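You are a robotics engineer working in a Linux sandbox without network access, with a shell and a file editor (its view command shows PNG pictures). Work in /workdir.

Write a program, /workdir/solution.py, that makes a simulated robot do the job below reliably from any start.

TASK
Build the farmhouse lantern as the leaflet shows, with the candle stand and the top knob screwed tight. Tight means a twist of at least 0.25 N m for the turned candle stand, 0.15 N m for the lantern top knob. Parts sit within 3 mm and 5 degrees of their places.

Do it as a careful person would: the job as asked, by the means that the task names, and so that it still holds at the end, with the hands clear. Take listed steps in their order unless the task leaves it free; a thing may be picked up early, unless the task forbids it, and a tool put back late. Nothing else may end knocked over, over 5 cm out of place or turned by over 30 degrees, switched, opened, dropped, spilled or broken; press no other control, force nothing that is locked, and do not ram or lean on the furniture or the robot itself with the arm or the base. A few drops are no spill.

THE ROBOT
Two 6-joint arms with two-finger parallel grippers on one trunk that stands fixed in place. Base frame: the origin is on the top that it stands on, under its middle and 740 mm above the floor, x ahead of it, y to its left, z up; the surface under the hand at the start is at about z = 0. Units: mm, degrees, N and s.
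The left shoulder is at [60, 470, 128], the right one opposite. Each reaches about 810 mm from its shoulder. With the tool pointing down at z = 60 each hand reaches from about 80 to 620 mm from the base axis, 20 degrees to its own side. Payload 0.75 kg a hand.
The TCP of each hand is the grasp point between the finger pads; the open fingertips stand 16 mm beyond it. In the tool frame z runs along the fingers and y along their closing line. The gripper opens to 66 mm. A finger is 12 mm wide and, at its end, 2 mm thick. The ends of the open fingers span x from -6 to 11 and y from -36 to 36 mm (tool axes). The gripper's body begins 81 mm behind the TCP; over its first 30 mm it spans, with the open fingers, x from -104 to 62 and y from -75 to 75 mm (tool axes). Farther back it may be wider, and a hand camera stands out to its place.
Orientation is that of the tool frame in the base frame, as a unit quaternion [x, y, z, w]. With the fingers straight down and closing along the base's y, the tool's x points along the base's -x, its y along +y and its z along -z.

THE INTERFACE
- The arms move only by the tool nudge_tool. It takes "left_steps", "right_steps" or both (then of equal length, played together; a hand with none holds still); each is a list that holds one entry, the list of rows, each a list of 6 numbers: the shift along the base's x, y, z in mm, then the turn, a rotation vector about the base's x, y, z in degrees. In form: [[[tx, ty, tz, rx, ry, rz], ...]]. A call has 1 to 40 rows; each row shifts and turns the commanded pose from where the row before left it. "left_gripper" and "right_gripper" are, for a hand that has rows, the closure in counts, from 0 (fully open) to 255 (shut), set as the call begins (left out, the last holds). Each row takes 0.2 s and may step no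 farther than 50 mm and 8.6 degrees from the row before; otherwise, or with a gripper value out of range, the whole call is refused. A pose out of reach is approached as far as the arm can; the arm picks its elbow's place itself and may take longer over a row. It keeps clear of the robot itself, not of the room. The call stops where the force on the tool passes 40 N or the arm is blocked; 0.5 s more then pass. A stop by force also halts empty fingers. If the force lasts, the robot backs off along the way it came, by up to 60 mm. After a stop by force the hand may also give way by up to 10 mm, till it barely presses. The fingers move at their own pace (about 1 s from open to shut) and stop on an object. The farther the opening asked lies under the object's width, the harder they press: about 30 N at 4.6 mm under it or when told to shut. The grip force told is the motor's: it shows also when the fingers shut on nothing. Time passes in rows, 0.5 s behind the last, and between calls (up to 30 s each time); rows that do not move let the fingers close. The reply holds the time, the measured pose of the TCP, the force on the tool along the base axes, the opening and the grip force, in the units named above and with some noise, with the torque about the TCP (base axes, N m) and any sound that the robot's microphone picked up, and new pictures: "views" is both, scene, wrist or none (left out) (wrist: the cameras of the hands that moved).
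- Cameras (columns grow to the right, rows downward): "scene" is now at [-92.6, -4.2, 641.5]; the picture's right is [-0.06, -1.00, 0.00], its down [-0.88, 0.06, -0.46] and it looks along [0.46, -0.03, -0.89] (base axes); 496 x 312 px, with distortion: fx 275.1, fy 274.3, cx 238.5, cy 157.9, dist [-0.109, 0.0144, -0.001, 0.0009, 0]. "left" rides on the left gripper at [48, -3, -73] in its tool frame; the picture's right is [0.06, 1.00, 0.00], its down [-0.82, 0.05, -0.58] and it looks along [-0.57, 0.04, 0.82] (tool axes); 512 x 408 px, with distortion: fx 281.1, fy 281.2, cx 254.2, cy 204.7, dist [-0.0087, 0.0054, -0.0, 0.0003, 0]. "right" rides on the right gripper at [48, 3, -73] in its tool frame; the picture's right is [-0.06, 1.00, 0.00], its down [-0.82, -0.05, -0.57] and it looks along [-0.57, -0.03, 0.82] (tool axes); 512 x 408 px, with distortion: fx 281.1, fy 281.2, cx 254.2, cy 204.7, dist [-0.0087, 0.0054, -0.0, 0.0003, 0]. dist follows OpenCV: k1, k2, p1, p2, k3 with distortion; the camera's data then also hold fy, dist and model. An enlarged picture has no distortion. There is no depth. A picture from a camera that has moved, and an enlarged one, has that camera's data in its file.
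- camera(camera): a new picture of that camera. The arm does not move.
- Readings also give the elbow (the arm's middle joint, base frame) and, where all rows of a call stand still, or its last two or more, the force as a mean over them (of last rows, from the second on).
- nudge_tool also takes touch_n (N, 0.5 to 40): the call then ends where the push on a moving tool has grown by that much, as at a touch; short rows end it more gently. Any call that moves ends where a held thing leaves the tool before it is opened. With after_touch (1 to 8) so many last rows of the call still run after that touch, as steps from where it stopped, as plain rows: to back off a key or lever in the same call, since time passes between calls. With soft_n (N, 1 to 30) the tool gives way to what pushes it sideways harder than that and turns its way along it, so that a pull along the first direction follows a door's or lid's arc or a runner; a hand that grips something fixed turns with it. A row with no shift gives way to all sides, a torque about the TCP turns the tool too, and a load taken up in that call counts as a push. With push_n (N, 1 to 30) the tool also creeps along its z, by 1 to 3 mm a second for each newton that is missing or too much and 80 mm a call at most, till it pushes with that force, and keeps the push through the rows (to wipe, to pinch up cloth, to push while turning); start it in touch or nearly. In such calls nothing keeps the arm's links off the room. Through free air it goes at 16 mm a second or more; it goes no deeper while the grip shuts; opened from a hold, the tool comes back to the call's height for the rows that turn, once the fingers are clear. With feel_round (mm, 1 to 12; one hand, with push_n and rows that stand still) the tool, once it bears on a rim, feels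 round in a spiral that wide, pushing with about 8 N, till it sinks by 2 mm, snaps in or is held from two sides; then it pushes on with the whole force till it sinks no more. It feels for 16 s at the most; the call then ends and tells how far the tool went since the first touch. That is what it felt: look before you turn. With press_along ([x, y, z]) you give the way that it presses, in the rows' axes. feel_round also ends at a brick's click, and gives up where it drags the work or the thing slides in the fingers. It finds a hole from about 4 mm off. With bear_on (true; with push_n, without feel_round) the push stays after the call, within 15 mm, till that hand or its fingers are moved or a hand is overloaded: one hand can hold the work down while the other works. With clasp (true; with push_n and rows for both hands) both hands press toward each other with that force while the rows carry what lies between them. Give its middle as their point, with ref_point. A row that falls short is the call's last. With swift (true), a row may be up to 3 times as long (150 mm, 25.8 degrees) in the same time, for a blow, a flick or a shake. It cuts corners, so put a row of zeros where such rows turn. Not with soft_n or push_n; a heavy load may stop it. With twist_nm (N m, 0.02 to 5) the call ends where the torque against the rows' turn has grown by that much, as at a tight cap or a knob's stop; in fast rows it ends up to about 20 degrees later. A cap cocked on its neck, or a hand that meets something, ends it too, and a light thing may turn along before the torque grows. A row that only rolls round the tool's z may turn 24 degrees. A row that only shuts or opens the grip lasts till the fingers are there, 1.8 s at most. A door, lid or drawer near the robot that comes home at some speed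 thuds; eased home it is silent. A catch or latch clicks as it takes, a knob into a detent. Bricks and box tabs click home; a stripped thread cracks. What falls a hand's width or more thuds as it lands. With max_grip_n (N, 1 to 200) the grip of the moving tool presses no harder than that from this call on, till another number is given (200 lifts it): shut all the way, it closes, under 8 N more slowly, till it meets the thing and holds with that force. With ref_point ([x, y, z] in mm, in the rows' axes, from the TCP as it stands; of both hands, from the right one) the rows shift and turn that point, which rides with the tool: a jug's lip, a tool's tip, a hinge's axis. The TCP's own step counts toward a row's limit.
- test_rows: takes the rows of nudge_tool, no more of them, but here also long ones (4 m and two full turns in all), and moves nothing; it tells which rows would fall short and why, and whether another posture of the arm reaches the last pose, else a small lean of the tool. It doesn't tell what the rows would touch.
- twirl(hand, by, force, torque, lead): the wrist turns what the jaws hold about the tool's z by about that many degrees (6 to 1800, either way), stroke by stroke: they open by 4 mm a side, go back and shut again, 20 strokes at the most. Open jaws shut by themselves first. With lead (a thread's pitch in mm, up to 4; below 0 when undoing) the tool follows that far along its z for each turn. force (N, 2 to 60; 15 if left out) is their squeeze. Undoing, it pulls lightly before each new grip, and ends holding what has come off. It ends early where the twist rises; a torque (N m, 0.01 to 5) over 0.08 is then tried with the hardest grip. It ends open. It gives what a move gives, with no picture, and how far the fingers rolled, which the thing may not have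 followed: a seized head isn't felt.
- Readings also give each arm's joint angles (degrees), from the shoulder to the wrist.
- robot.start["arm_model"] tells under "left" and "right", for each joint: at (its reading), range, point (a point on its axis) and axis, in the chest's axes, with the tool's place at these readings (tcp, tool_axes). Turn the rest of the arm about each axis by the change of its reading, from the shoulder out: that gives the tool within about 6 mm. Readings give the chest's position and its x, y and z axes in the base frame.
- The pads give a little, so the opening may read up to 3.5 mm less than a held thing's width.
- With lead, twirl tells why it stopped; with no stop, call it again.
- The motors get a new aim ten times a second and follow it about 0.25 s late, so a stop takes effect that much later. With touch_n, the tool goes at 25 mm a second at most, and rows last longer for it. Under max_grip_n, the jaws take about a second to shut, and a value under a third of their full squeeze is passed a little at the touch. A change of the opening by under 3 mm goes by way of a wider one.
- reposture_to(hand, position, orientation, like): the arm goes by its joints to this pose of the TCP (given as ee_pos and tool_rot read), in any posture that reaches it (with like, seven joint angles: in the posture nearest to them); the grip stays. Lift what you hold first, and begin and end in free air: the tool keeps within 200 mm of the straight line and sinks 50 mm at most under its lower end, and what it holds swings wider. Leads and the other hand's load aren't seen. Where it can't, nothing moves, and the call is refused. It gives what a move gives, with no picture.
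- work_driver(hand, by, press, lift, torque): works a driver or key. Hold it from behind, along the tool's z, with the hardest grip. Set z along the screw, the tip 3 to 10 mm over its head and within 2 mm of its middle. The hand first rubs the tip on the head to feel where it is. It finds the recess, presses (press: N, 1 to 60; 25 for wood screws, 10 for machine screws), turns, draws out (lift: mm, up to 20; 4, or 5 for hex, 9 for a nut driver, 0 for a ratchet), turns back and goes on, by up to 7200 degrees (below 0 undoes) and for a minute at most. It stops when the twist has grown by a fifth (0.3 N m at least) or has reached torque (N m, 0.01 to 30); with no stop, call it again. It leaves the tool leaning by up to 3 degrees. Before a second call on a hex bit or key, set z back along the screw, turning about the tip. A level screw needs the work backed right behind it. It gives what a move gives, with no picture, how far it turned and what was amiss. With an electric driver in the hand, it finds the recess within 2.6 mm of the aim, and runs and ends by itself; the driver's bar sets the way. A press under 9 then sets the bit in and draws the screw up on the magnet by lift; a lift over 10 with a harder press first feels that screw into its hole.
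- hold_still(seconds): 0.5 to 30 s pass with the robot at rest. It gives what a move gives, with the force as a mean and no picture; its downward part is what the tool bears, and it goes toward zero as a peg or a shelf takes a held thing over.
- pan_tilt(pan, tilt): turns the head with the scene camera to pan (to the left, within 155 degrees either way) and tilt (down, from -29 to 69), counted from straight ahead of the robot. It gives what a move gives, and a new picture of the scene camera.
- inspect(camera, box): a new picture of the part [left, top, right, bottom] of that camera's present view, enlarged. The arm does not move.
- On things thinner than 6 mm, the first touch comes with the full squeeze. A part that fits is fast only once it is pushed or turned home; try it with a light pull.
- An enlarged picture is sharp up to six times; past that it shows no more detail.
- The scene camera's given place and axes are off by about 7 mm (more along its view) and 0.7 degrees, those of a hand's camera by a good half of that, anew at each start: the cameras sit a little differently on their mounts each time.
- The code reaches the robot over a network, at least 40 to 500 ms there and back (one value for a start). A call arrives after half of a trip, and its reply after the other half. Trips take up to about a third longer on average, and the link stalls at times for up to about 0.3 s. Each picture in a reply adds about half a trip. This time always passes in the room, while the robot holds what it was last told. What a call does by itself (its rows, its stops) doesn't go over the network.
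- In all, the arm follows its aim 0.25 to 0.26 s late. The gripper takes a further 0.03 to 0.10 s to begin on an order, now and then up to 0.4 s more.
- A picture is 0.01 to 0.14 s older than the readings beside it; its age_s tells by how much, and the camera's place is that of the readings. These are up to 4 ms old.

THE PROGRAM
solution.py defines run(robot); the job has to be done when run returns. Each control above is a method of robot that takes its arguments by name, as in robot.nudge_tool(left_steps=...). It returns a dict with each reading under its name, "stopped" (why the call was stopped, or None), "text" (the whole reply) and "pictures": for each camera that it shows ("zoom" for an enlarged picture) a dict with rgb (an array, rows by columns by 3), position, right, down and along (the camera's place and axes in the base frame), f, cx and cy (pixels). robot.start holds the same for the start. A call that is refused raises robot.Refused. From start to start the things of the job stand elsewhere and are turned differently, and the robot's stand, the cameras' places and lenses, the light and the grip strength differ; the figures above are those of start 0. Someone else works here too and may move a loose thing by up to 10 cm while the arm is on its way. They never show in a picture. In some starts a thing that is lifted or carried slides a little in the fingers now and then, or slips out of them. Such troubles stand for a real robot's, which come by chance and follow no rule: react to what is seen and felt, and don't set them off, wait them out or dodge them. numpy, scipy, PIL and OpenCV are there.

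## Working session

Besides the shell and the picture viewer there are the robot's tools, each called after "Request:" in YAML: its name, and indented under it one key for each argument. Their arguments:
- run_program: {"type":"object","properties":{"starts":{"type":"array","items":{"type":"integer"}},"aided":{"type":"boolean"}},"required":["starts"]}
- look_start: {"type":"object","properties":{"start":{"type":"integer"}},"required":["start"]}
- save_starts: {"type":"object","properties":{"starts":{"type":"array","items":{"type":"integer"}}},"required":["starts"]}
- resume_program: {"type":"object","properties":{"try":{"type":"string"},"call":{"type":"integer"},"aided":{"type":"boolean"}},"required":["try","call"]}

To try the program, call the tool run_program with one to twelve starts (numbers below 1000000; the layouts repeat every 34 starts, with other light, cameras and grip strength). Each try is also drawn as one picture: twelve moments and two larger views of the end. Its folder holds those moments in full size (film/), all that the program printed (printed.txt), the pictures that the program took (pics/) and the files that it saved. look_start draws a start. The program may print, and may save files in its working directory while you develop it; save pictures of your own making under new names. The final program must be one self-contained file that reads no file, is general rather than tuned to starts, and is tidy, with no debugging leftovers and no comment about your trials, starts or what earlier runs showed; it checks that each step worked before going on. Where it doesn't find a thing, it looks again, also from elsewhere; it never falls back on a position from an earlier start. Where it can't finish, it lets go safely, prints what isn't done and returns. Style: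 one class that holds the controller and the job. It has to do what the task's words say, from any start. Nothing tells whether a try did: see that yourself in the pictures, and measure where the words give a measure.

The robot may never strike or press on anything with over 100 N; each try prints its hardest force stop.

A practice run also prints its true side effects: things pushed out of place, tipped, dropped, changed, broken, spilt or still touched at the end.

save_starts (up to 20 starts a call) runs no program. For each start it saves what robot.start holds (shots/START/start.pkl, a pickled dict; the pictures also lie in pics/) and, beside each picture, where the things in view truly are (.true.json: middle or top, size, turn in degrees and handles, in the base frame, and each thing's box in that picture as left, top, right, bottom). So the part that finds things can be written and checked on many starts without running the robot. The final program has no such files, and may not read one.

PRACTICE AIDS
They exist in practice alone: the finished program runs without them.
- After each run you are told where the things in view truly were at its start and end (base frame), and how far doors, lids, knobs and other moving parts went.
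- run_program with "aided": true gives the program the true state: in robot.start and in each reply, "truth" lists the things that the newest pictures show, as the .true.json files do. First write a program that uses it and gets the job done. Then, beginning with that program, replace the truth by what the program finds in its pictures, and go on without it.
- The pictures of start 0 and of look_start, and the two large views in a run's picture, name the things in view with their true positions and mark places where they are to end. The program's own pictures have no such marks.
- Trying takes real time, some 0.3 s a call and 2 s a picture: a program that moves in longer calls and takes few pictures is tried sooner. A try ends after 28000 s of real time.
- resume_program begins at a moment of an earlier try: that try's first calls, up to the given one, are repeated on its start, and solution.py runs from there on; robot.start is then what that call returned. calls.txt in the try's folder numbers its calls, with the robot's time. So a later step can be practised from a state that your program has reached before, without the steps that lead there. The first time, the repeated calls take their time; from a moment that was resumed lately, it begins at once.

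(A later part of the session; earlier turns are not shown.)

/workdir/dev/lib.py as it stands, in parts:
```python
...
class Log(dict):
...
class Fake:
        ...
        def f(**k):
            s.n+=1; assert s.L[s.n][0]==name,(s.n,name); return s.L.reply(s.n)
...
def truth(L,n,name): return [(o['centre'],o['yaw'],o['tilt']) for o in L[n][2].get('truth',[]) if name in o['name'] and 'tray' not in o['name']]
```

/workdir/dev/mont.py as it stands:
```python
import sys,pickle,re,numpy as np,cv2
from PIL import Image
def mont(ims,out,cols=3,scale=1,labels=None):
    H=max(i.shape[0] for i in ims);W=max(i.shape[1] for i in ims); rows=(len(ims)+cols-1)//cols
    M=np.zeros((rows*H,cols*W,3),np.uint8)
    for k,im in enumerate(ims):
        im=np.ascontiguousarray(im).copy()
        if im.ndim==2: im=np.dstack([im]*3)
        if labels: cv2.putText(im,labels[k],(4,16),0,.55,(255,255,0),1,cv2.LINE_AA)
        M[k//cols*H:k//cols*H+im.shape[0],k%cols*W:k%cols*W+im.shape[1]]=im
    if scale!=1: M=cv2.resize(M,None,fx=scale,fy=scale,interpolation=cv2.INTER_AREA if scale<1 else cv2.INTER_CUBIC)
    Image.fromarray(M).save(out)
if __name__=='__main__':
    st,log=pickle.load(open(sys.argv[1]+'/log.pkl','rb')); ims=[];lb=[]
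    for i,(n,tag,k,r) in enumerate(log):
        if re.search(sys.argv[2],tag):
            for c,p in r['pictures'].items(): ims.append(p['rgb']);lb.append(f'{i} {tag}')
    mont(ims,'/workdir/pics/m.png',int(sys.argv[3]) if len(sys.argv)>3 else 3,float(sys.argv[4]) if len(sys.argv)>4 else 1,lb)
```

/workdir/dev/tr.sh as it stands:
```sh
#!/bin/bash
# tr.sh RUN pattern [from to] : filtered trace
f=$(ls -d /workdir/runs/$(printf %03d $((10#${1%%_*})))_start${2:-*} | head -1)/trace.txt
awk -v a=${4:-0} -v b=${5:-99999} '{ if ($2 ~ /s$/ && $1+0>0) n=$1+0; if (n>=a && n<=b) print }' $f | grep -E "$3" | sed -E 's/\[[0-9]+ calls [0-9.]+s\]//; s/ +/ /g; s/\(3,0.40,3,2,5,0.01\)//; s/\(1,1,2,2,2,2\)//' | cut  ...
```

```bash
cd /workdir; for k in 1 2 4 5; do tail -1 runs/024_start$k/trace.txt; done; W=210 dev/tr.sh 24 2 'stroke|swing|MISHAP|!!|CHECK' 0 330 | head -70
```

```text
 688  1210s END real 1318s cpu 274s
6142 15403s END real 12987s cpu 783s
1416  2897s END real 2268s cpu 253s
1191  2080s END real 2353s cpu 561s
 56 167s ==== CHECKPOINT prepared real 146s
 85 214s ==== CHECKPOINT dish real 203s
 115 271s ==== CHECKPOINT stand real 260s
 115 271s best_stroke stand 372 -> (left,[ 0. -0. 57.],330) 
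 122 303s swing left [ 0.3 -0. 57.3] 318 11.00 -> [-55.8 14.8 97.1 -1.3 70.4 150.2] [293.1 126.1 89.8] F [-1.4 0.1 9.1] T [35. -2. 0.]
 125 307s stroke stand 360 11.00 1.30 -> (None,3.22) [284.0, 132.0, 64.0] y-68.0 t0 floor [284.0, 132.0, 22.0] y-176.0 t0
 125 307s best_stroke stand 372 -> (left,[ 0. -0. 57.],330) 
 133 340s swing left [-0.4 -0. 57.4] 318 11.00 -> [-55.8 15. 97. -1.3 70.6 152.7] [292.9 125.6 89.5] F [-2.9 3.6 8.9] T [12. 2. 3.]
 136 344s stroke stand 360 11.00 1.30 -> (None,0.60) [285.0, 131.0, 63.0] y-22.0 t0 floor [285.0, 131.0, 22.0] y-176.0 t0
 136 344s best_stroke stand 372 -> (left,[ 0. -0. 57.],330) 
 143 376s swing left [ 1.3 0. 57.6] 318 11.00 -> [-55.8 15. 97.2 -1.4 70.3 153.8] [293. 125.7 88.5] F [-0.9 -1.3 8.2] T [30. 2. 3.]
 146 380s stroke stand 360 11.00 1.30 -> (None,-0.16) [284.0, 132.0, 62.0] y20.0 t0 floor [284.0, 132.0, 22.0] y-176.0 t0
 146 380s best_stroke stand 372 -> (left,[ 0. -0. 57.],330) 
 153 412s swing left [ 0.3 0. 58.9] 318 11.00 -> [-55.8 15.4 97. -1.3 70.4 152.9] [293.4 125.3 86.6] F [-1.2 1.2 8.9] T [13. 17. 4.]
 156 415s stroke stand 360 11.00 1.30 -> (None,0.70) [286.0, 131.0, 61.0] y68.0 t0 floor [286.0, 131.0, 22.0] y-177.0 t0
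 156 415s best_stroke stand 372 -> (left,[ 0. -0. 57.],330) 
 162 443s !! nudge_tool stopped in row 29 (left hand): the torque grew by the amount asked
 162 443s swing left [-0.2 0. 57.8] 318 11.00 -> stopped in row 29 (left hand): [-55.3 14.5 97.7 -1.4 70.9 36.1] [293. 130.7 89.5] F [0.9 1. 0.3] T [ 0. -7. -37.]
 165 447s stroke stand 360 11.00 1.30 -> (stopped in row 29 (left hand):,4.73) [285.0, 137.0, 60.0] y-131.0 t0 floor [285.0, 137.0, 22.0] y178.0 t0
 165 447s best_stroke stand 42 -> (left,[-0. 0. 57.],42) 
 172 469s swing left [ 1.2 0. 58.7] 30 11.00 -> [-55.2 13.2 100.3 -2.5 68.5 -30.8] [288.5 133.7 85.9] F [-5.3 3.9 10. ] T [ 33. -26. 45.]
 175 472s stroke stand 30 11.00 0.25 -> (None,0.69) [286.0, 136.0, 60.0] y-140.0 t0 floor [286.0, 136.0, 22.0] y177.0 t0
 175 472s best_stroke stand 372 -> (left,[ 0. -0. 57.],330) 
 181 489s !! nudge_tool stopped in row 4 (left hand): the torque grew by the amount asked
 181 489s swing left [-0.2 0. 58.1] 318 11.00 -> stopped in row 4 (left hand): [ -54.9 13.3 99.5 -2.5 67.9 -163.5] [293.8 130.2 89.2] F [ 1.6 -1.3 0.7] T [ 0. -6. -11.]
 184 493s stroke stand 360 11.00 1.30 -> (stopped in row 4 (left hand): ,-1.21) [286.0, 137.0, 60.0] y-139.0 t0 floor [286.0, 137.0, 22.0] y179.0 t0
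 184 493s best_stroke stand 42 -> (left,[-0. 0. 57.],42) 
 190 514s swing left [ 1.2 0. 57.5] 30 11.00 -> [-54.9 13.2 100. -2.6 68.4 -30.5] [291.1 132.6 87.3] F [-2.9 1.9 8.9] T [ 18. -19. 36.]
 193 518s stroke stand 30 11.00 0.25 -> (None,3.19) [288.0, 136.0, 60.0] y-143.0 t0 floor [288.0, 136.0, 22.0] y175.0 t0
 193 518s best_stroke stand 372 -> (left,[ 0. -0. 57.],330) 
 199 535s !! nudge_tool stopped in row 4 (left hand): the torque grew by the amount asked
 199 535s swing left [-0. -0. 55.7] 318 11.00 -> stopped in row 4 (left hand): [ -54.5 13.6 99.1 -2.7 68.2 -159.8] [295.9 130.2 88.9] F [-0.9 -0.5 0.1] T [ 4. -24. -10.]
 202 539s stroke stand 360 11.00 1.30 -> (stopped in row 4 (left hand): ,0.25) [288.0, 136.0, 60.0] y-143.0 t0 floor [288.0, 136.0, 22.0] y175.0 t0
 202 539s best_stroke stand 42 -> (left,[-0. 0. 57.],42) 
 208 559s swing left [-0.5 0. 57.7] 30 11.00 -> [-54.9 13. 100.1 -3. 69.2 -27.4] [288.6 134.6 88.6] F [-8.8 9.7 9.6] T [ 11. -13. 54.]
 211 563s stroke stand 30 11.00 0.25 -> (None,2.16) [291.0, 134.0, 60.0] y-146.0 t0 floor [291.0, 134.0, 22.0] y173.0 t0
 211 563s best_stroke stand 372 -> (left,[ 0. -0. 57.],330) 
 219 584s !! nudge_tool stopped in row 4 (left hand): the torque grew by the amount asked
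 219 584s swing left [-0.5 -0. 57.1] 318 11.00 -> stopped in row 4 (left hand): [ -54.4 14.1 98.4 -2.4 68.6 -158.6] [298.6 129.7 88.8] F [-1.5 -0.5 1. ] T [ 1. -23. -10.]
 222 587s stroke stand 360 11.00 1.30 -> (stopped in row 4 (left hand): ,0.25) [291.0, 134.0, 60.0] y-146.0 t0 floor [291.0, 134.0, 22.0] y173.0 t0
 222 587s best_stroke stand 42 -> (left,[-0. 0. 57.],42) 
 228 608s swing left [-0.2 0. 56.4] 30 11.00 -> [-54.9 13.3 99.7 -2.7 69.5 -25. ] [289.8 134.4 88.2] F [-11.2 11.5 12.3] T [ 5. -12. 45.]
 231 612s stroke stand 30 11.00 0.25 -> (None,1.19) [292.0, 133.0, 60.0] y-148.0 t0 floor [292.0, 133.0, 22.0] y172.0 t0
 231 612s best_stroke stand 372 -> (left,[ 0. -0. 57.],320) 
 237 628s !! nudge_tool stopped in row 4 (left hand): the torque grew by the amount asked
 237 628s swing left [ 0.8 0. 57. ] 308 11.00 -> stopped in row 4 (left hand): [ -54.2 14.2 98.2 -2.4 68.7 -156.8] [299.8 130. 88.7] F [-0.6 0.6 1.3] T [ 8. -17. -25.]
 240 632s stroke stand 360 11.00 1.30 -> (stopped in row 4 (left hand): ,-0.15) [292.0, 133.0, 60.0] y-148.0 t0 floor [292.0, 133.0, 22.0] y172.0 t0
 240 632s best_stroke stand 42 -> (left,[-0. 0. 57.],42) 
 246 653s swing left [ 0.5 0. 57. ] 30 11.00 -> [-54.6 14.4 99. -2.5 68.7 -23. ] [295.6 131.1 83.5] F [-3.9 6.3 5.9] T [ 10. -25. 36.]
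 249 657s stroke stand 30 11.00 0.25 -> (None,0.01) [292.0, 133.0, 60.0] y-148.0 t0 floor [292.0, 133.0, 22.0] y172.0 t0
 249 657s best_stroke stand 372 -> (left,[ 0. -0. 57.],320) 
 255 674s !! nudge_tool stopped in row 4 (left hand): the torque grew by the amount asked
 255 674s swing left [-1.2 -0. 57.2] 308 11.00 -> stopped in row 4 (left hand): [ -54.2 14.3 98. -2.8 68.2 -159.7] [300.6 126.6 89.1] F [ 1. -0.7 0.4] T [ 3. -2. -11.]
 258 678s stroke stand 360 11.00 1.30 -> (stopped in row 4 (left hand): ,0.39) [292.0, 134.0, 60.0] y-149.0 t0 floor [292.0, 134.0, 22.0] y171.0 t0
 258 678s best_stroke stand 42 -> (left,[-0. 0. 57.],42) 
 264 698s swing left [ 0. 0. 58.] 30 11.00 -> [-54.6 13.6 99.2 -2.5 69.3 -23.4] [293.6 133.5 88.3] F [-9.9 10. 13.4] T [ 20. -36. 51.]
 267 702s stroke stand 30 11.00 0.25 -> (None,1.96) [295.0, 132.0, 60.0] y-151.0 t0 floor [295.0, 132.0, 22.0] y169.0 t0
 267 702s best_stroke stand 372 -> (left,[ 0. -0. 57.],320) 
 273 718s !! nudge_tool stopped in row 4 (left hand): the torque grew by the amount asked
 273 718s swing left [ 0.4 0. 55.3] 308 11.00 -> stopped in row 4 (left hand): [ -54. 14.6 97.6 -2.4 68.7 -156. ] [303.4 128.3 88.8] F [-0.7 1.1 1.5] T [ 0. -31. -12.]
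 276 722s stroke stand 360 11.00 1.30 -> (stopped in row 4 (left hand): ,1.13) [296.0, 133.0, 60.0] y-152.0 t0 floor [296.0, 133.0, 22.0] y168.0 t0
 276 722s best_stroke stand 42 -> (left,[-0. 0. 57.],42) 
 282 743s swing left [-0.4 0. 57.1] 30 11.00 -> [-54.2 13.9 98.8 -2.6 69.5 -20.2] [296.5 133. 88.5] F [-10.1 10.8 12.2] T [ 18. -37. 45.]
 285 746s stroke stand 30 11.00 0.25 -> (None,1.42) [298.0, 131.0, 60.0] y-154.0 t0 floor [298.0, 131.0, 22.0] y167.0 t0
 285 746s best_stroke stand 372 -> (left,[ 0. -0. 57.],330) 
 291 764s !! nudge_tool stopped in row 4 (left hand): the torque grew by the amount asked
 291 764s swing left [ 1.2 -0. 56.4] 318 11.00 -> stopped in row 4 (left hand): [ -53.8 14.9 97.3 -2.5 68.9 -161.1] [304.9 128.3 88.8] F [-0.3 1.1 0.4] T [ 10. -15. -30.]
 294 768s stroke stand 360 11.00 1.30 -> (stopped in row 4 (left hand): ,0.23) [297.0, 131.0, 60.0] y-154.0 t0 floor [297.0, 131.0, 22.0] y167.0 t0
 294 768s best_stroke stand 42 -> (left,[-0. 0. 57.],42) 
 300 788s swing left [-1.1 -0. 55.6] 30 11.00 -> [-54.1 13.9 98.7 -2.7 69.3 -17.9] [297.7 132.9 88.5] F [-11.1 11.6 12.5] T [ 26. -46. 47.]
```

```bash
cd /workdir && W=230 dev/tr.sh 24 1 'stroke|swing|MISHAP|!!|CHECK|best_turn|turn_floor' | sed 's/stopped in row/stop/' | head -80
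```

```text
 56 156s ==== CHECKPOINT prepared real 146s
 65 175s pick right dish [ 3.5 44.5 21. ] MISHAP the dish slipped out of the fingers
 116 242s ==== CHECKPOINT dish real 233s
 148 291s ==== CHECKPOINT stand real 287s
 148 291s best_stroke stand 372 -> (right,[-0.9 -4.9 55.7],150) 
 154 311s swing right [24.4 -0. 50.1] 138 11.00 -> [ 64.3 41.8 55.6 -27.2 78.4 84. ] [383. -14.5 94.4] F [ 8.7 8.2 14.3] T [18. -7. 5.]
 157 314s stroke stand 360 11.00 1.30 -> (None,-0.36) [392.0, -12.0, 65.0] y177.0 t0 floor [392.0, -12.0, 22.0] y-85.0 t0
 157 314s best_stroke stand 372 -> (right,[-0.9 -4.9 55.7],150) 
 164 335s swing right [23. -0. 49.9] 138 11.00 -> [ 63.3 41.5 56.5 -27.1 78.3 84.7] [389.3 -23.1 91.8] F [ 2.1 -8.1 11.9] T [ 45. -29. 12.]
 167 338s stroke stand 360 11.00 1.30 -> (None,6.09) [396.0, -20.0, 65.0] y35.0 t0 floor [396.0, -20.0, 22.0] y-91.0 t0
 167 338s best_stroke stand 372 -> (right,[ 0. -5. 55.7],160) 
 173 359s swing right [25.4 0. 51.6] 148 11.00 -> [ 62.5 43.9 51.8 -26.9 84.6 88.2] [393.2 -32.9 93. ] F [ 2.3 -6. 13.9] T [ 8. -26. 0.]
 178 362s stroke stand 360 11.00 1.30 -> (None,7.31) [400.0, -30.0, 64.0] y-120.0 t0 floor [400.0, -30.0, 22.0] y-98.0 t0
 178 362s best_stroke stand 372 -> (right,[ 0. -0. 57.],230) 
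 186 391s swing right [ 0.2 0. 56.8] 218 11.00 -> [ 52.3 50.8 34.8 0.2 97.2 100.3] [399.1 -35.8 94.5] F [ 4.8 0.6 12.3] T [ 29. -17. 7.]
 189 394s stroke stand 360 11.00 1.30 -> (None,3.93) [401.0, -32.0, 63.0] y22.0 t0 floor [401.0, -32.0, 22.0] y-102.0 t0
 189 394s best_stroke stand 372 -> (right,[ 0. -0. 57.],240) 
 195 417s swing right [ 1.9 -0. 58.2] 228 11.00 -> [ 52.3 49.6 37.2 0.5 96.1 103. ] [396.9 -37.7 93.6] F [-3.1 -6.6 1.4] T [ 47. -75. 4.]
 200 419s stroke stand 360 11.00 1.30 -> (None,1.94) [399.0, -34.0, 63.0] y154.0 t0 floor [399.0, -34.0, 22.0] y-104.0 t0
 200 419s best_stroke stand 372 -> (right,[ 0. -0. 57.],260) 
 206 446s swing right [ 0.9 -0. 56.8] 248 11.00 -> [ 52.2 49. 39.3 1. 95. 115.2] [394.4 -38.8 89.3] F [ 4.6 4. 12.5] T [-34. 28. 9.]
 209 450s stroke stand 360 11.00 1.30 -> (None,1.27) [397.0, -34.0, 62.0] y-95.0 t0 floor [397.0, -34.0, 22.0] y-106.0 t0
 209 450s best_stroke stand 372 -> (right,[ 0. -0. 57.],280) 
 217 478s swing right [ 0.8 -0. 59.5] 268 11.00 -> [ 52.7 47.7 41.2 1.7 92.6 126.3] [390.4 -32.4 91.1] F [-1.7 -1.7 5. ] T [ 46. -69. 4.]
 222 482s stroke stand 360 11.00 1.30 -> (None,6.44) [393.0, -27.0, 61.0] y1.0 t0 floor [393.0, -27.0, 22.0] y-112.0 t0
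 222 482s best_stroke stand 372 -> (right,[ 0. -0. 57.],250) 
 231 514s !! nudge_tool stop 35 (right hand): the torque grew by the amount asked
 231 514s swing right [ 0.2 0. 61.3] 238 11.00 -> stop 35 (right hand) [ 53.7 50.6 35.8 0.7 95.9 110.9] [387.7 -25.1 90.6] F [-1.7 -1.4 -0.1] T [ 26. -21. -8.]
 234 517s stroke stand 360 11.00 1.30 -> (stop 35 (right hand),4.91) [391.0, -21.0, 60.0] y134.0 t0 floor [391.0, -21.0, 22.0] y-117.0 t0
 234 517s best_stroke stand 42 -> (right,[-0.6 -3.4 56.4],42) 
 240 537s swing right [17.2 0. 55.3] 30 11.00 -> [ 52.9 28.4 77.8 2.2 54.5 -14.8] [385.4 -35.7 89.4] F [-4. -6.8 14. ] T [-5. 50. 66.]
 243 540s stroke stand 30 11.00 0.25 -> (None,4.49) [391.0, -25.0, 60.0] y121.0 t0 floor [391.0, -25.0, 22.0] y-121.0 t0
 243 540s best_stroke stand 372 -> (right,[ 0. -0. 57.],240) 
 249 555s !! nudge_tool stop 4 (right hand): the torque grew by the amount asked
 249 555s swing right [-0.6 0. 59. ] 228 11.00 -> stop 4 (right hand): [ 53.9 43.9 48.3 -0.4 86. -119.5] [387.1 -29. 90.3] F [-0.3 1.1 0.6] T [ 4. 0. -27.]
 252 558s stroke stand 360 11.00 1.30 -> (stop 4 (right hand):,-0.02) [391.0, -25.0, 60.0] y121.0 t0 floor [391.0, -25.0, 22.0] y-121.0 t0
 252 558s best_stroke stand 42 -> (right,[-0.9 -1.5 56.8],42) 
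 257 575s swing right [ 8.9 0. 58.4] 30 11.00 -> [55.4 35.1 65. -3.6 70.3 15.6] [380.8 -32.6 88.2] F [-2.1 -2.6 10.1] T [10. 43. 39.]
 260 578s stroke stand 30 11.00 0.25 -> (None,4.41) [392.0, -21.0, 60.0] y116.0 t0 floor [392.0, -21.0, 22.0] y-125.0 t0
 260 578s best_stroke stand 372 -> (right,[ 2.5 -4.3 55.7],150) 
 265 590s !! nudge_tool stop 4 (right hand): the torque grew by the amount asked
 265 590s swing right [23.6 0. 52.1] 138 11.00 -> stop 4 (right hand): [ 44.4 36.4 66.1 26. 70.1 -85.5] [391.9 -33.4 89.1] F [-6.3 -6. 0.2] T [ 26. -23. -22.]
 268 594s stroke stand 360 11.00 1.30 -> (stop 4 (right hand):,2.43) [393.0, -25.0, 60.0] y113.0 t0 floor [393.0, -25.0, 22.0] y-128.0 t0
 268 594s best_stroke stand 42 -> (right,[-0.9 -1.5 56.8],42) 
 274 611s swing right [ 8.6 0. 56.9] 30 11.00 -> [55.6 35.7 64. -4.4 71.2 20.8] [382.4 -32. 88. ] F [-6.1 -9.4 8.5] T [34. 12. 65.]
 277 614s stroke stand 30 11.00 0.25 -> (None,3.74) [393.0, -22.0, 60.0] y106.0 t0 floor [393.0, -22.0, 22.0] y-132.0 t0
 277 614s best_stroke stand 372 -> (right,[ 3.2 -3.8 55.7],160) 
 283 629s !! nudge_tool stop 5 (right hand): the torque grew by the amount asked
 283 629s swing right [23.7 -0. 49.2] 148 11.00 -> stop 5 (right hand): [ 44.5 32.5 73.6 25.2 63.1 -78.6] [391.1 -42.3 85.9] F [-5.6 -4.3 -0.2] T [ 21. -33. -13.]
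 288 633s stroke stand 360 11.00 1.30 -> (stop 5 (right hand):,4.79) [392.0, -36.0, 60.0] y101.0 t0 floor [392.0, -36.0, 22.0] y-137.0 t0
 288 633s best_stroke stand 42 -> (right,[-0.6 -1.6 56.8],42) 
 293 650s swing right [ 6.9 0. 56.4] 30 11.00 -> [55. 33.6 67.6 -4. 69.8 18.6] [379.7 -42.7 88.3] F [-3.4 -5.2 13.4] T [40. 61. 77.]
 296 653s stroke stand 30 11.00 0.25 -> (None,6.39) [391.0, -32.0, 60.0] y94.0 t0 floor [391.0, -32.0, 22.0] y-143.0 t0
 296 653s best_stroke stand 372 -> (right,[ 0. 0. 57.],280) 
 304 672s !! nudge_tool stop 4 (right hand): the torque grew by the amount asked
 304 672s swing right [ 0.2 -0. 59.1] 268 11.00 -> stop 4 (right hand): [ 53.4 42.8 49.9 -0.4 86.2 -140.5] [386.9 -36.6 92.8] F [ 0. -0.4 -0.1] T [ -3. 7. -27.]
 307 676s stroke stand 360 11.00 1.30 -> (stop 4 (right hand):,-0.06) [391.0, -32.0, 60.0] y94.0 t0 floor [391.0, -32.0, 22.0] y-143.0 t0
 307 676s best_stroke stand 42 -> (right,[-0.3 -1.7 56.8],42) 
 312 693s swing right [ 8.2 0. 58.6] 30 11.00 -> [55.1 33.8 67.2 -4.1 69.8 16.3] [380.3 -40.4 88.6] F [ 1.3 -1.1 12.7] T [ 6. 49. 65.]
 315 696s stroke stand 30 11.00 0.25 -> (None,4.71) [389.0, -31.0, 60.0] y89.0 t0 floor [389.0, -31.0, 22.0] y-148.0 t0
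 315 696s best_stroke stand 372 -> (right,[ 0. 0. 57.],290) 
 322 714s !! nudge_tool stop 5 (right hand): the torque grew by the amount asked
 322 714s swing right [ 1.2 0. 56.5] 278 11.00 -> stop 5 (right hand): [ 53.8 43. 50.4 -0.4 86.2 -142.9] [383.2 -35.8 88.7] F [-1.7 -2.9 -0.5] T [ 13. 29. -17.]
 325 717s stroke stand 360 11.00 1.30 -> (stop 5 (right hand):,-1.21) [389.0, -31.0, 60.0] y91.0 t0 floor [389.0, -31.0, 22.0] y-146.0 t0
 325 717s best_stroke stand 42 -> (right,[-0.3 -1.7 56.8],42) 
 333 740s swing right [ 8.1 0. 57.3] 30 11.00 -> [55.3 34.5 66.8 -4.5 69.6 17.6] [380.9 -38.6 84.7] F [-1.1 -2.8 7.2] T [ 6. -20. 73.]
 336 743s stroke stand 30 11.00 0.25 -> (None,1.72) [389.0, -30.0, 60.0] y88.0 t0 floor [389.0, -30.0, 22.0] y-148.0 t0
 336 743s best_stroke stand 372 -> (right,[ 0. 0. 57.],280) 
 343 760s !! nudge_tool stop 4 (right hand): the torque grew by the amount asked
 343 760s swing right [ 0.7 -0. 57.4] 268 11.00 -> stop 4 (right hand): [ 53.9 42.6 50.7 -0.6 85.4 -134.9] [384.3 -34.4 90.3] F [-1.1 1. 0.8] T [ -1. -16. -25.]
 346 764s stroke stand 360 11.00 1.30 -> (stop 4 (right hand):,0.51) [389.0, -30.0, 60.0] y88.0 t0 floor [389.0, -30.0, 22.0] y-149.0 t0
 346 764s best_stroke stand 42 -> (right,[-0.3 -1.7 56.8],42) 
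 352 783s swing right [ 8.4 -0. 58.4] 30 11.00 -> [55.4 34.3 66.7 -4.4 69.7 20.7] [380.2 -37.8 86.4] F [-3.5 -4.5 6.9] T [29. 2. 60.]
 355 786s stroke stand 30 11.00 0.25 -> (None,4.49) [387.0, -30.0, 60.0] y83.0 t0 floor [387.0, -30.0, 22.0] y-153.0 t0
 355 786s best_stroke stand 372 -> (right,[ 0. 0. 57.],290) 
 361 802s !! nudge_tool stop 4 (right hand): the torque grew by the amount asked
 361 802s swing right [-0.4 -0. 58.3] 278 11.00 -> stop 4 (right hand): [ 54. 42.1 51.6 -0.7 85. -138.8] [382.5 -35. 90.6] F [-1.1 -0.3 1.6] T [ 29. 12. -20.]
 364 805s stroke stand 360 11.00 1.30 -> (stop 4 (right hand):,-2.49) [387.0, -31.0, 60.0] y85.0 t0 floor [387.0, -31.0, 22.0] y-151.0 t0
 364 805s best_stroke stand 42 -> (right,[ 0. -1.7 56.8],42) 
 371 826s swing right [ 8.5 0. 53.9] 30 11.00 -> [55.2 34.3 67.2 -3.6 68.9 12.1] [380.2 -36.7 84.5] F [ 1.4 0.4 12.4] T [ 8. 50. 88.]
```

```bash
cd /workdir && W=200 dev/tr.sh 24 5 ' stroke|MISHAP|!!|CHECK|best_turn|turn_floor|seated|best_carry' | sed 's/stopped in row/stop/' | head -120
```

```text
 60 175s ==== CHECKPOINT prepared real 154s
 61 175s best_carry dish (dish) -> (3.74,right,[ -0.1 -44.5 21.6],dish) 
 92 218s seated right dish dish 0.00 -> True 
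 92 218s ==== CHECKPOINT dish real 211s
 95 218s best_carry stand (stand) -> (0.12,right,[-1. -1.7 57.4],stand) 
 128 273s seated right stand stand 5.50 -> True 
 128 273s ==== CHECKPOINT stand real 274s
 141 308s stroke stand 360 11.00 1.30 -> (None,5.61) [334.0, 90.0, 64.0] y-44.0 t0 floor [334.0, 90.0, 22.0] y-104.0 t0
 152 346s stroke stand 360 11.00 1.30 -> (None,0.52) [334.0, 91.0, 63.0] y-4.0 t0 floor [334.0, 91.0, 22.0] y-105.0 t0
 165 381s stroke stand 360 11.00 1.30 -> (None,0.00) [334.0, 91.0, 62.0] y38.0 t0 floor [334.0, 91.0, 22.0] y-105.0 t0
 178 418s stroke stand 360 11.00 1.30 -> (None,8.57) [339.0, 94.0, 61.0] y80.0 t0 floor [339.0, 94.0, 22.0] y-113.0 t0
 185 449s !! nudge_tool stop 31 (left hand): the torque grew by the amount asked
 190 452s stroke stand 360 11.00 1.30 -> (stop 31 (left hand):,0.10) [338.0, 94.0, 60.0] y-128.0 t0 floor [338.0, 94.0, 22.0] y-113.0 t0
 200 474s stroke stand 30 11.00 0.25 -> (None,-0.06) [338.0, 94.0, 60.0] y-136.0 t0 floor [338.0, 94.0, 22.0] y-113.0 t0
 205 491s !! nudge_tool stop 4 (left hand): the torque grew by the amount asked
 210 494s stroke stand 360 11.00 1.30 -> (stop 4 (left hand): ,0.95) [338.0, 96.0, 60.0] y-139.0 t0 floor [338.0, 96.0, 22.0] y-114.0 t0
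 221 520s stroke stand 30 11.00 0.25 -> (None,2.37) [339.0, 94.0, 60.0] y-144.0 t0 floor [339.0, 94.0, 22.0] y-117.0 t0
 226 536s !! nudge_tool stop 4 (left hand): the torque grew by the amount asked
 231 540s stroke stand 360 11.00 1.30 -> (stop 4 (left hand): ,-0.06) [339.0, 94.0, 60.0] y-144.0 t0 floor [339.0, 94.0, 22.0] y-117.0 t0
 242 564s stroke stand 30 11.00 0.25 -> (None,4.40) [342.0, 90.0, 60.0] y-150.0 t0 floor [342.0, 90.0, 22.0] y-121.0 t0
 249 584s !! nudge_tool stop 4 (left hand): the torque grew by the amount asked
 252 588s stroke stand 360 11.00 1.30 -> (stop 4 (left hand): ,-0.07) [342.0, 91.0, 60.0] y-150.0 t0 floor [342.0, 91.0, 22.0] y-121.0 t0
 264 612s stroke stand 30 11.00 0.25 -> (None,6.73) [344.0, 90.0, 60.0] y-157.0 t0 floor [344.0, 90.0, 22.0] y-128.0 t0
 270 631s !! nudge_tool stop 4 (left hand): the torque grew by the amount asked
 275 635s stroke stand 360 11.00 1.30 -> (stop 4 (left hand): ,-1.79) [344.0, 89.0, 60.0] y-155.0 t0 floor [344.0, 89.0, 22.0] y-126.0 t0
 286 660s stroke stand 30 11.00 0.25 -> (None,5.32) [346.0, 87.0, 60.0] y-161.0 t0 floor [346.0, 87.0, 22.0] y-132.0 t0
 291 677s !! nudge_tool stop 4 (left hand): the torque grew by the amount asked
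 296 681s stroke stand 360 11.00 1.30 -> (stop 4 (left hand): ,-0.83) [346.0, 88.0, 60.0] y-160.0 t0 floor [346.0, 88.0, 22.0] y-131.0 t0
 309 709s stroke stand 30 11.00 0.25 -> (None,11.57) [347.0, 92.0, 60.0] y-172.0 t0 floor [347.0, 92.0, 22.0] y-142.0 t0
 309 709s ==== CHECKPOINT stand real 692s
 312 709s best_carry votive (votive) -> (0.20,right,[ 1. -3.6 40.9],votive) 
 346 768s seated right votive votive 0.00 -> True 
 346 768s ==== CHECKPOINT votive real 746s
 347 768s best_carry chimney (chimney) -> (1.73,right,[-1.9 3.2 55.9],chimney) 
 357 790s pick right chimney [-1.9 3.2 55.9] MISHAP the fingers did not get hold of the chimney
 378 800s best_carry chimney (chimney) -> (1.45,right,[-1. -3.6 55.9],chimney) 
 381 819s sight_part right chimney 20 () MISHAP the chimney is not where it was
 381 819s pick right chimney [-1. -3.6 55.9] MISHAP the chimney is not where it was
 402 828s best_carry chimney (chimney) -> (0.67,right,[-3.2 1.9 55.9],chimney) 
 439 897s seated right chimney chimney 0.00 -> True 
 439 897s ==== CHECKPOINT chimney real 893s
 440 897s best_turn rib -> 0 
 440 897s best_carry rib (rib,rib,rib,rib) -> (2.80,left,[-4. -8.2 56.6],rib) 
 472 954s seated left rib rib 0.00 -> True 
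 472 954s ==== CHECKPOINT rib real 949s
 475 954s best_turn rib -> 15 
 487 993s turn_floor 15 -> [343.0, 83.0, 60.0] y174.0 t0 floor [343.0, 83.0, 22.0] y-156.0 t0
 490 993s best_turn rib -> 0 
 490 993s best_carry rib (rib,rib,rib) -> (2.97,left,[-2.2 -8.2 48.6],rib) 
 588 1169s put left rib MISHAP the rib does not go in
 608 1195s best_turn rib -> 0 
 608 1195s best_carry rib (rib,rib,rib) -> (0.91,left,[-2.3 -6.9 50. ],rib) 
 704 1371s put left rib MISHAP the rib does not go in
 726 1394s best_turn rib -> 0 
 726 1394s best_carry rib (rib,rib,rib) -> (0.91,left,[-2.3 -6.9 50. ],rib) 
 788 1504s seated left rib rib 0.00 -> True 
 788 1504s ==== CHECKPOINT rib real 1587s
 789 1504s best_turn rib -> 75 
 801 1533s turn_floor 75 -> [334.0, 91.0, 60.0] y113.0 t0 floor [334.0, 91.0, 22.0] y143.0 t0
 804 1533s best_turn rib -> 0 
 804 1533s best_carry rib (rib,rib) -> (3.18,left,[-4. -8.2 56.6],rib) 
 835 1592s seated left rib rib 0.00 -> True 
 835 1592s ==== CHECKPOINT rib real 1675s
 838 1592s best_turn rib -> 30 
 841 1609s sight_part left stand 5 () MISHAP the stand is not where it was
 841 1609s turn_floor 30 MISHAP the stand is not where it was
 860 1619s best_turn rib -> 0 
 860 1619s best_carry rib (rib) -> (3.13,left,[-2.2 -8.2 48.6],rib) 
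 892 1710s look_at_floor MISHAP the lantern floor is out of sight
 892 1710s put left rib MISHAP the lantern floor is out of sight
 912 1761s best_turn rib -> 0 
 912 1761s best_carry rib (rib) -> (1.53,left,[-2.2 -8.2 48.6],rib) 
1010 1947s seated left rib rib 0.00 -> True 
1010 1947s ==== CHECKPOINT rib real 2154s
1013 1947s best_carry block (block) -> (1.32,left,[ 0. 5.4 20.1],block) 
1044 2007s seated left block block 0.00 -> True 
1044 2007s ==== CHECKPOINT block real 2214s
1047 2007s best_carry roof (roof) -> (10.19,right,[ 3.8 -3.8 21.6],roof) 
1071 2057s put right roof MISHAP the roof has turned too far in the fingers
1093 2080s best_carry roof (roof) -> (inf,None,None,None) 
1107 2080s best_carry roof (roof) -> (inf,None,None,None) 
1121 2080s best_carry roof (roof) -> (inf,None,None,None) 
1135 2080s best_carry roof (roof) -> (inf,None,None,None) 
1149 2080s best_carry roof (roof) -> (inf,None,None,None) 
1163 2080s best_carry roof (roof) -> (inf,None,None,None) 
1177 2080s best_carry roof (roof) -> (inf,None,None,None) 
1191 2080s best_carry roof (roof) -> (inf,None,None,None) 
```

View /workdir/runs/024_start5/film.png

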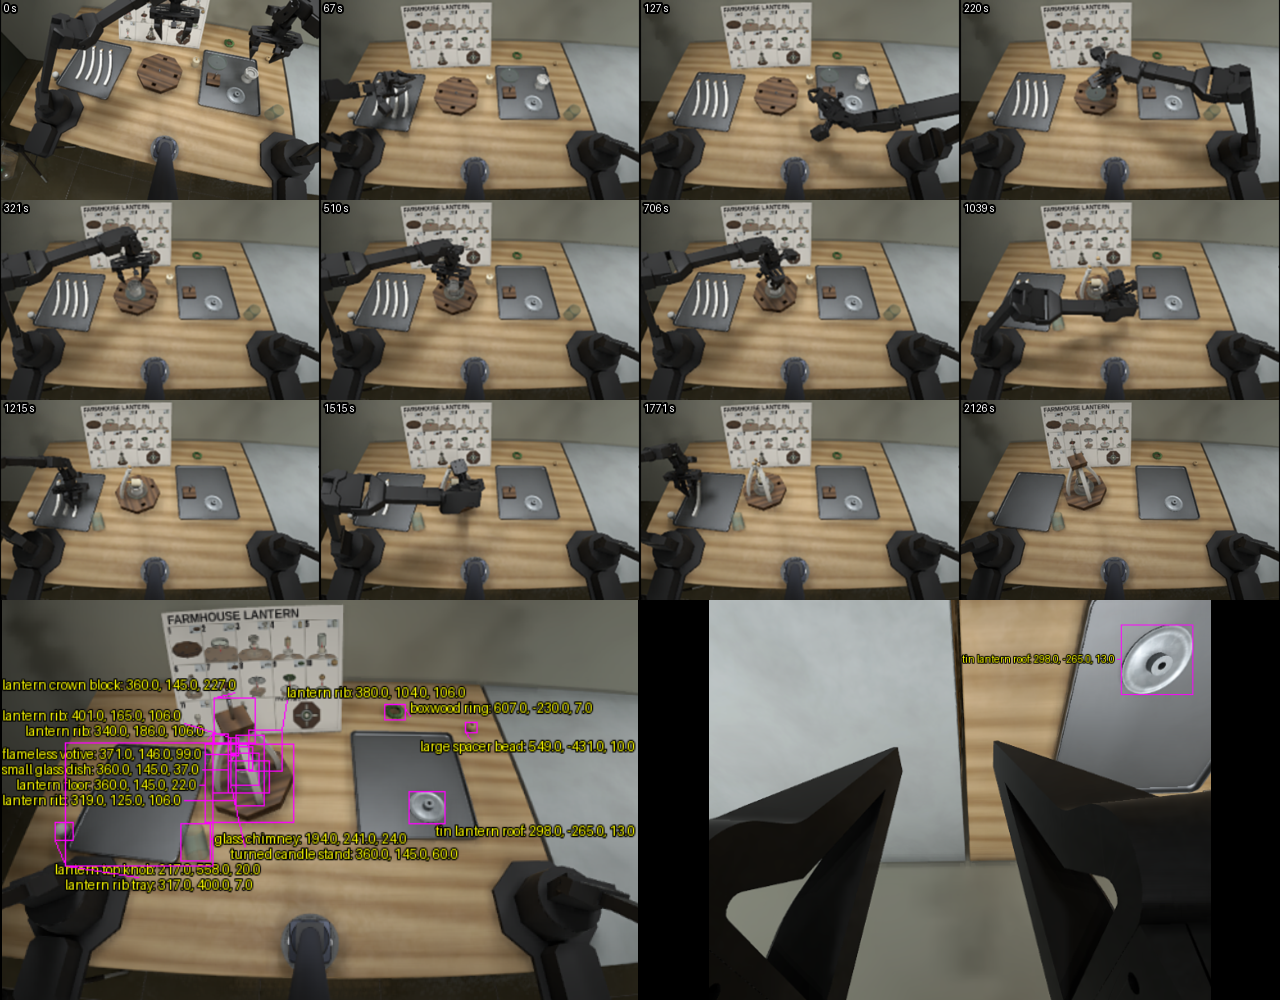

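```bash
cd /workdir && cat > dev/tk.py <<'E'
# tk.py RUN name... : when the true pose of these things changed
from lib import *
L=Log(sys.argv[1]); th=float(([a for a in sys.argv[2:] if a[0].isdigit()]+[4])[0])
for name in [a for a in sys.argv[2:] if not a[0].isdigit()]:
    last=None; out=[]
    for n in sorted(L):
        t=truth(L,n,name); f=truth(L,n,'floor')
        if not t: continue
        c=np.array(t[0][0]); rel=c-np.array(f[0][0])*[1,1,0] if f else c
        if last is None or (np.abs(c-last[0]).max()>th and (np.abs(rel-last[1]).max()>th or name=='floor')) or abs(t[0][2]-last[2])>4:
            out.append('%d:%s t%d'%(n,c.astype(int).tolist(),t[0][2])); last=(c,rel,t[0][2])
    print(name,' '.join(out))
E
cd dev; python3 tk.py 024_5 chimney votive; W=220 ./tr.sh 24 5 '.' 347 402 | grep -v look_at | head -30
```

```text
chimney 0:[237, -417, 31] t0 357:[249, -433, 31] t0 379:[327, -456, 31] t0 409:[327, -454, 103] t0 411:[348, 91, 159] t1 418:[345, 97, 139] t2 435:[333, 91, 137] t21 436:[194, 241, 24] t90
votive 0:[423, -66, 29] t0 323:[424, -66, 96] t0 325:[349, 93, 127] t2 330:[345, 91, 119] t1 338:[347, 91, 105] t1 411:[342, 103, 105] t28 418:[343, 101, 99] t70 839:[352, 87, 99] t67 843:[371, 118, 104] t67 844:[374, 149, 100] t64
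 347 768s best_carry chimney (chimney) -> (1.73,right,[-1.9 3.2 55.9],chimney) 
 349 780s travel right [ 69.8 -19.4 143. -29.5 82. 138.3] 66 -> [ 70.6 -20. 140.7 -29.5 87.2 137.2]
 350 780s sight_part right chimney 20 () -> . moved [ 2.7 5.7 -0.6 -0.1 0.2 0. ] r:chi 0.94/265 like 0.36
 351 783s settle right [ 221.9 -405.4 73.7] 2.50 -> [-0.9 0.4 0.8 -0.4 0.3 -0.1]
 352 783s sight_part right chimney 4 (.) -> . moved [ 0.2 0.2 0.2 0.1 -0.1 -0. ] r:chi 0.97/336 like 0.31
 356 787s settle right [ 230.4 -418.2 55.4] 1.50 -> [-6.6 11.2 15. 0.1 0.2 0.1]
 357 790s grip right 0 -> (0.0, 24.3)
 357 790s pick right chimney [-1.9 3.2 55.9] MISHAP the fingers did not get hold of the chimney
 358 792s grip right 12.00 -> (12.3, 0.1)
 360 800s travel right [-20.3 -36.4 102.5 3.6 104.5 -19.1] -> [-19.6 -36.3 102.5 3.3 105. -18. ]
 360 800s clear_hands -> 
 375 800s resurvey -> 
 375 800s locate chimney -> chimney 
 378 800s best_carry chimney (chimney) -> (1.45,right,[-1. -3.6 55.9],chimney) 
 380 819s travel right [ -49.5 -24.1 146.7 35.7 79.7 -132.5] 66 -> [ -49.4 -23.5 146.4 35.7 80.3 -132.3]
 381 819s sight_part right chimney 20 () MISHAP the chimney is not where it was
 381 819s pick right chimney [-1. -3.6 55.9] MISHAP the chimney is not where it was
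 382 821s grip right 66 -> (65.7, 0.1)
 384 828s travel right [-20.3 -36.4 102.5 3.6 104.5 -19.1] -> [-20.3 -36. 102.2 3.3 104.9 -19.7]
 384 828s clear_hands -> 
 399 828s resurvey -> 
 399 828s locate chimney -> chimney 
 402 828s best_carry chimney (chimney) -> (0.67,right,[-3.2 1.9 55.9],chimney) 
```

```bash
cd /workdir/dev; W=250 ./tr.sh 24 5 '.' 403 439 | grep -v look_at | head -50; python3 - <<'E'
from lib import *
L=Log('024_5')
for n in (353,354,355,356): print(n,[l for l in L[n][2]['text'].split('\n') if not l.startswith(('left','chest','head','truth'))][-7:])
for n in range(407,419): print(n,L[n][0],truth(L,n,'chimney'),truth(L,n,'votive'),L[n][2].get('right_ee_pos'),L[n][2].get('right_grip_width'),L[n][2].get('right_gripper_force'))
E
```

```text
 403 844s travel right [ 43.4 -31.1 151.4 -45. 58.2 103.1] 66 -> [ 43.5 -30.6 151.4 -45. 58.9 103.5]
 404 844s sight_part right chimney 20 () -> . moved [ 1.7 6.2 -1.2 0. 0.2 0. ] r:chi 0.95/322 like 0.33
 405 846s settle right [ 305.6 -449.4 73.2] 2.50 -> [-0.1 -0.6 -0.3 0. -0.1 0.2]
 406 846s sight_part right chimney 4 (.) -> . moved [-0.4 0.4 0. 0. 0.1 -0. ] r:chi 0.96/334 like 0.32
 407 849s settle right [ 317.8 -457.9 54.8] 1.50 -> [-0.2 0. -1.3 -0. 0.3 -0. ]
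 408 851s grip right 0 -> (48.0, 33.0)
 410 854s sight_load right -> moved [-0.3 0.1 0.3 0.2 0. -0. ] r:chi 0.95/325 w 48.0 match 263 261
 410 854s pick right chimney [-3.2 1.9 55.9] -> 
 411 861s travel right [61.9 28.2 64.1 5.9 46.2 -7.1] -> [61.5 29.2 64.3 6.6 46.4 -7.5]
 417 861s observe right chimney  -> bias [ 0.1 1.3 0.3 0.2 -0.3 0.2] body [-0.1 -0. -0.1 -0. 0.1 0. ]
 r:flo 0.82/56 r:flo 0.76/55 s:flo 0.68/111 s:dis 0.73/48 r:sta 0.45/22 r:sta 0.35/20 s:sta 0.75/201 r:vot 0.34/122 r:vot 0.29/119 s:vot 0.31/144 r:chi 0.97/323 r:chi 0.88/321 s:chi 0.86/137
 rel [ 0.8 -1. 160.2] true [ 1. -1. 160.] tilt 1.3/1 yaw -87.0
 421 873s settle right [344.7 83.4 146.3] 2.00 [32. 0.2 44.3] -> [-2.9 3.7 16.1 1.8 -0.3 0. ]
 424 873s observe right chimney  -> bias [ 1.3 1.7 0. 0.2 -0.4 -0. ] body [-0.2 0. 0.4 0.5 -0.6 -0. ]
 r:flo 0.83/48 r:flo 0.83/47 s:flo 0.74/106 s:dis 0.70/86 r:sta 0.64/50 r:sta 0.58/50 s:sta 0.77/203 r:vot 0.55/143 r:vot 0.49/143 s:vot 0.33/46 r:chi 0.96/306 r:chi 0.87/303 s:chi 0.88/144
 rel [ -2.4 4.3 139.2] true [ -2. 4. 139.] tilt 2.5/2 yaw -86.0
 428 882s settle right [345.6 84.1 143.9] 1.00 [31.5 0.6 44.2] -> [-3.6 2.9 1.4 0.4 0.1 0.1]
 430 885s sight_load right -> moved [ 0. -0.2 -0.2 -2.6 -0.2 -0. ] r:chi 0.48/274 w 47.7 match 91 91
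 430 885s lower right chimney -3.00 0.06 -> 4.38 xy [5.1 2.4] F [-5.3 -0.3 30.9] rel [ -3.2 4.4 115.2] true [ -3. 3. 139.] tilt 0.8/5 yaw -78.0
 432 890s sight_load right -> moved [-0.2 -0.1 -0.3 -1.9 -0. -0. ] r:chi 0.25/275 w 47.5 match 86 93
 432 890s wiggle right chimney -5.00 [0. 0.] -> 0.72 xy [4.8 2.2] F [-4.1 2.4 30.1] rel [ -3.3 4.2 111.5] true [ -5. 2. 139.] tilt 1.1/6 yaw -77.0
 434 893s sight_load right -> moved [-0.2 -0.1 -0.3 -1.7 -0.1 0. ] r:chi 0.55/266 w 47.5 match 81 100
 434 893s lower right chimney -5.00 0.15 -> 0.48 xy [4.7 2.1] F [-4.9 0.9 28.1] rel [ -3.3 4.2 111.3] true [ -5. 2. 139.] tilt 1.2/6 yaw -77.0
 435 895s grip right 59 -> (59.0, 1.2)
 439 897s observe right chimney (1,1,2,2,2,1) -> bias [ 1. 1.1 -1.2 0.2 -0.5 0. ] body [ 1.7 1.8 0.5 0.5 2.3 -0. ]
 r:flo 0.80/150 s:flo 0.88/77 r:dis 0.46/129 s:dis 0.69/85 r:sta 0.97/136 r:sta 0.75/216 s:sta 0.34/262 r:vot 0.21/63 r:vot 0.42/24 s:vot 0.20/173 r:chi 0.73/56 r:chi 0.46/37 s:chi 0.29/216
 rel [ 1.1 2.9 111.3] true [-154. 149. 24.] tilt 2.4/90 yaw -68.0
 439 897s seated right chimney chimney 0.00 -> True 
 439 897s put right chimney -> 
 439 897s ==== CHECKPOINT chimney real 893s
 439 897s locate rib -> rib 
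353 ['right_torque: [-0.06, 0.04, -0.12]', 'right_grip_width: 65.8', 'right_gripper_force: 0.0', 'right_joint angles: [61.7, -15.2, 0.0, 148.8, -34.4, 70.0, 138.4]', 'right_elbow: [49.7, -490.2, 435.6]', "right hand out of reach, approached as far as the arm can: row 2 (row 2: the arm would meet the robot's body; short by 18.0 mm and 0.0 degrees)", "right joints allow a turn about the tool's z of: [20.0, -140.0]"]
354 ['right_torque: [-0.07, 0.03, -0.07]', 'right_grip_width: 65.8', 'right_gripper_force: 0.0', 'right_joint angles: [61.7, -15.2, 0.0, 148.8, -34.4, 70.0, 138.4]', 'right_elbow: [49.7, -490.2, 435.6]', "right hand out of reach, approached as far as the arm can: row 1 (row 1: the arm would meet the robot's body; short by 4.0 mm and 0.0 degrees)", "right joints allow a turn about the tool's z of: [20.0, -140.0]"]
355 ['right_torque: [-0.07, 0.03, -0.13]', 'right_grip_width: 65.8', 'right_gripper_force: 0.1', 'right_joint angles: [61.7, -15.2, 0.0, 148.8, -34.4, 70.0, 138.4]', 'right_elbow: [49.7, -490.2, 435.6]', "right hand out of reach, approached as far as the arm can: row 1 (row 1: the arm would meet the robot's body; short by 5.0 mm and 0.0 degrees)", "right joints allow a turn about the tool's z of: [20.0, -140.0]"]
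356 ['right_torque: [-0.09, 0.01, -0.08]', 'right_grip_width: 65.8', 'right_gripper_force: 0.0', 'right_joint angles: [61.7, -15.2, 0.0, 148.8, -34.4, 70.0, 138.4]', 'right_elbow: [49.7, -490.2, 435.6]', "right hand out of reach, approached as far as the arm can: row 1 (row 1: the arm would meet the robot's body; short by 4.0 mm and 0.0 degrees)", "right joints allow a turn about the tool's z of: [20.0, -140.0]"]
407 nudge_tool [([327.0, -456.0, 31.0], 171.0, 0)] [([347.0, 92.0, 101.0], 169.0, 0)] [316.0, -449.7, 52.0] 65.7 0.0
408 nudge_tool [([327.0, -456.0, 31.0], 170.0, 0)] [([347.0, 92.0, 101.0], 169.0, 0)] [315.8, -449.6, 52.1] 48.0 33.0
409 nudge_tool [([327.0, -454.0, 103.0], 171.0, 0)] [([347.0, 92.0, 101.0], 169.0, 0)] [317.9, -447.8, 124.6] 48.0 33.0
410 inspect [([327.0, -454.0, 103.0], 171.0, 0)] [([347.0, 92.0, 101.0], 169.0, 0)] None None None
411 nudge_tool [([348.0, 91.0, 159.0], -87.0, 1)] [([342.0, 103.0, 105.0], 172.0, 28)] [344.2, 88.8, 190.3] 48.0 32.6
412 inspect [([348.0, 91.0, 159.0], -87.0, 1)] [([342.0, 103.0, 105.0], 172.0, 28)] None None None
413 inspect [([348.0, 91.0, 159.0], -87.0, 1)] [([342.0, 103.0, 105.0], 172.0, 28)] None None None
414 inspect [([348.0, 91.0, 160.0], -87.0, 1)] [([342.0, 103.0, 105.0], 172.0, 28)] None None None
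415 inspect [([348.0, 91.0, 160.0], -87.0, 1)] [([342.0, 103.0, 105.0], 172.0, 28)] None None None
416 inspect [([348.0, 91.0, 160.0], -87.0, 1)] [([342.0, 103.0, 105.0], 172.0, 28)] None None None
417 inspect [([348.0, 91.0, 160.0], -87.0, 1)] [([342.0, 103.0, 105.0], 172.0, 28)] None None None
418 nudge_tool [([345.0, 97.0, 139.0], -87.0, 2)] [([343.0, 101.0, 99.0], -165.0, 70)] [340.8, 93.4, 169.9] 48.0 32.9
```

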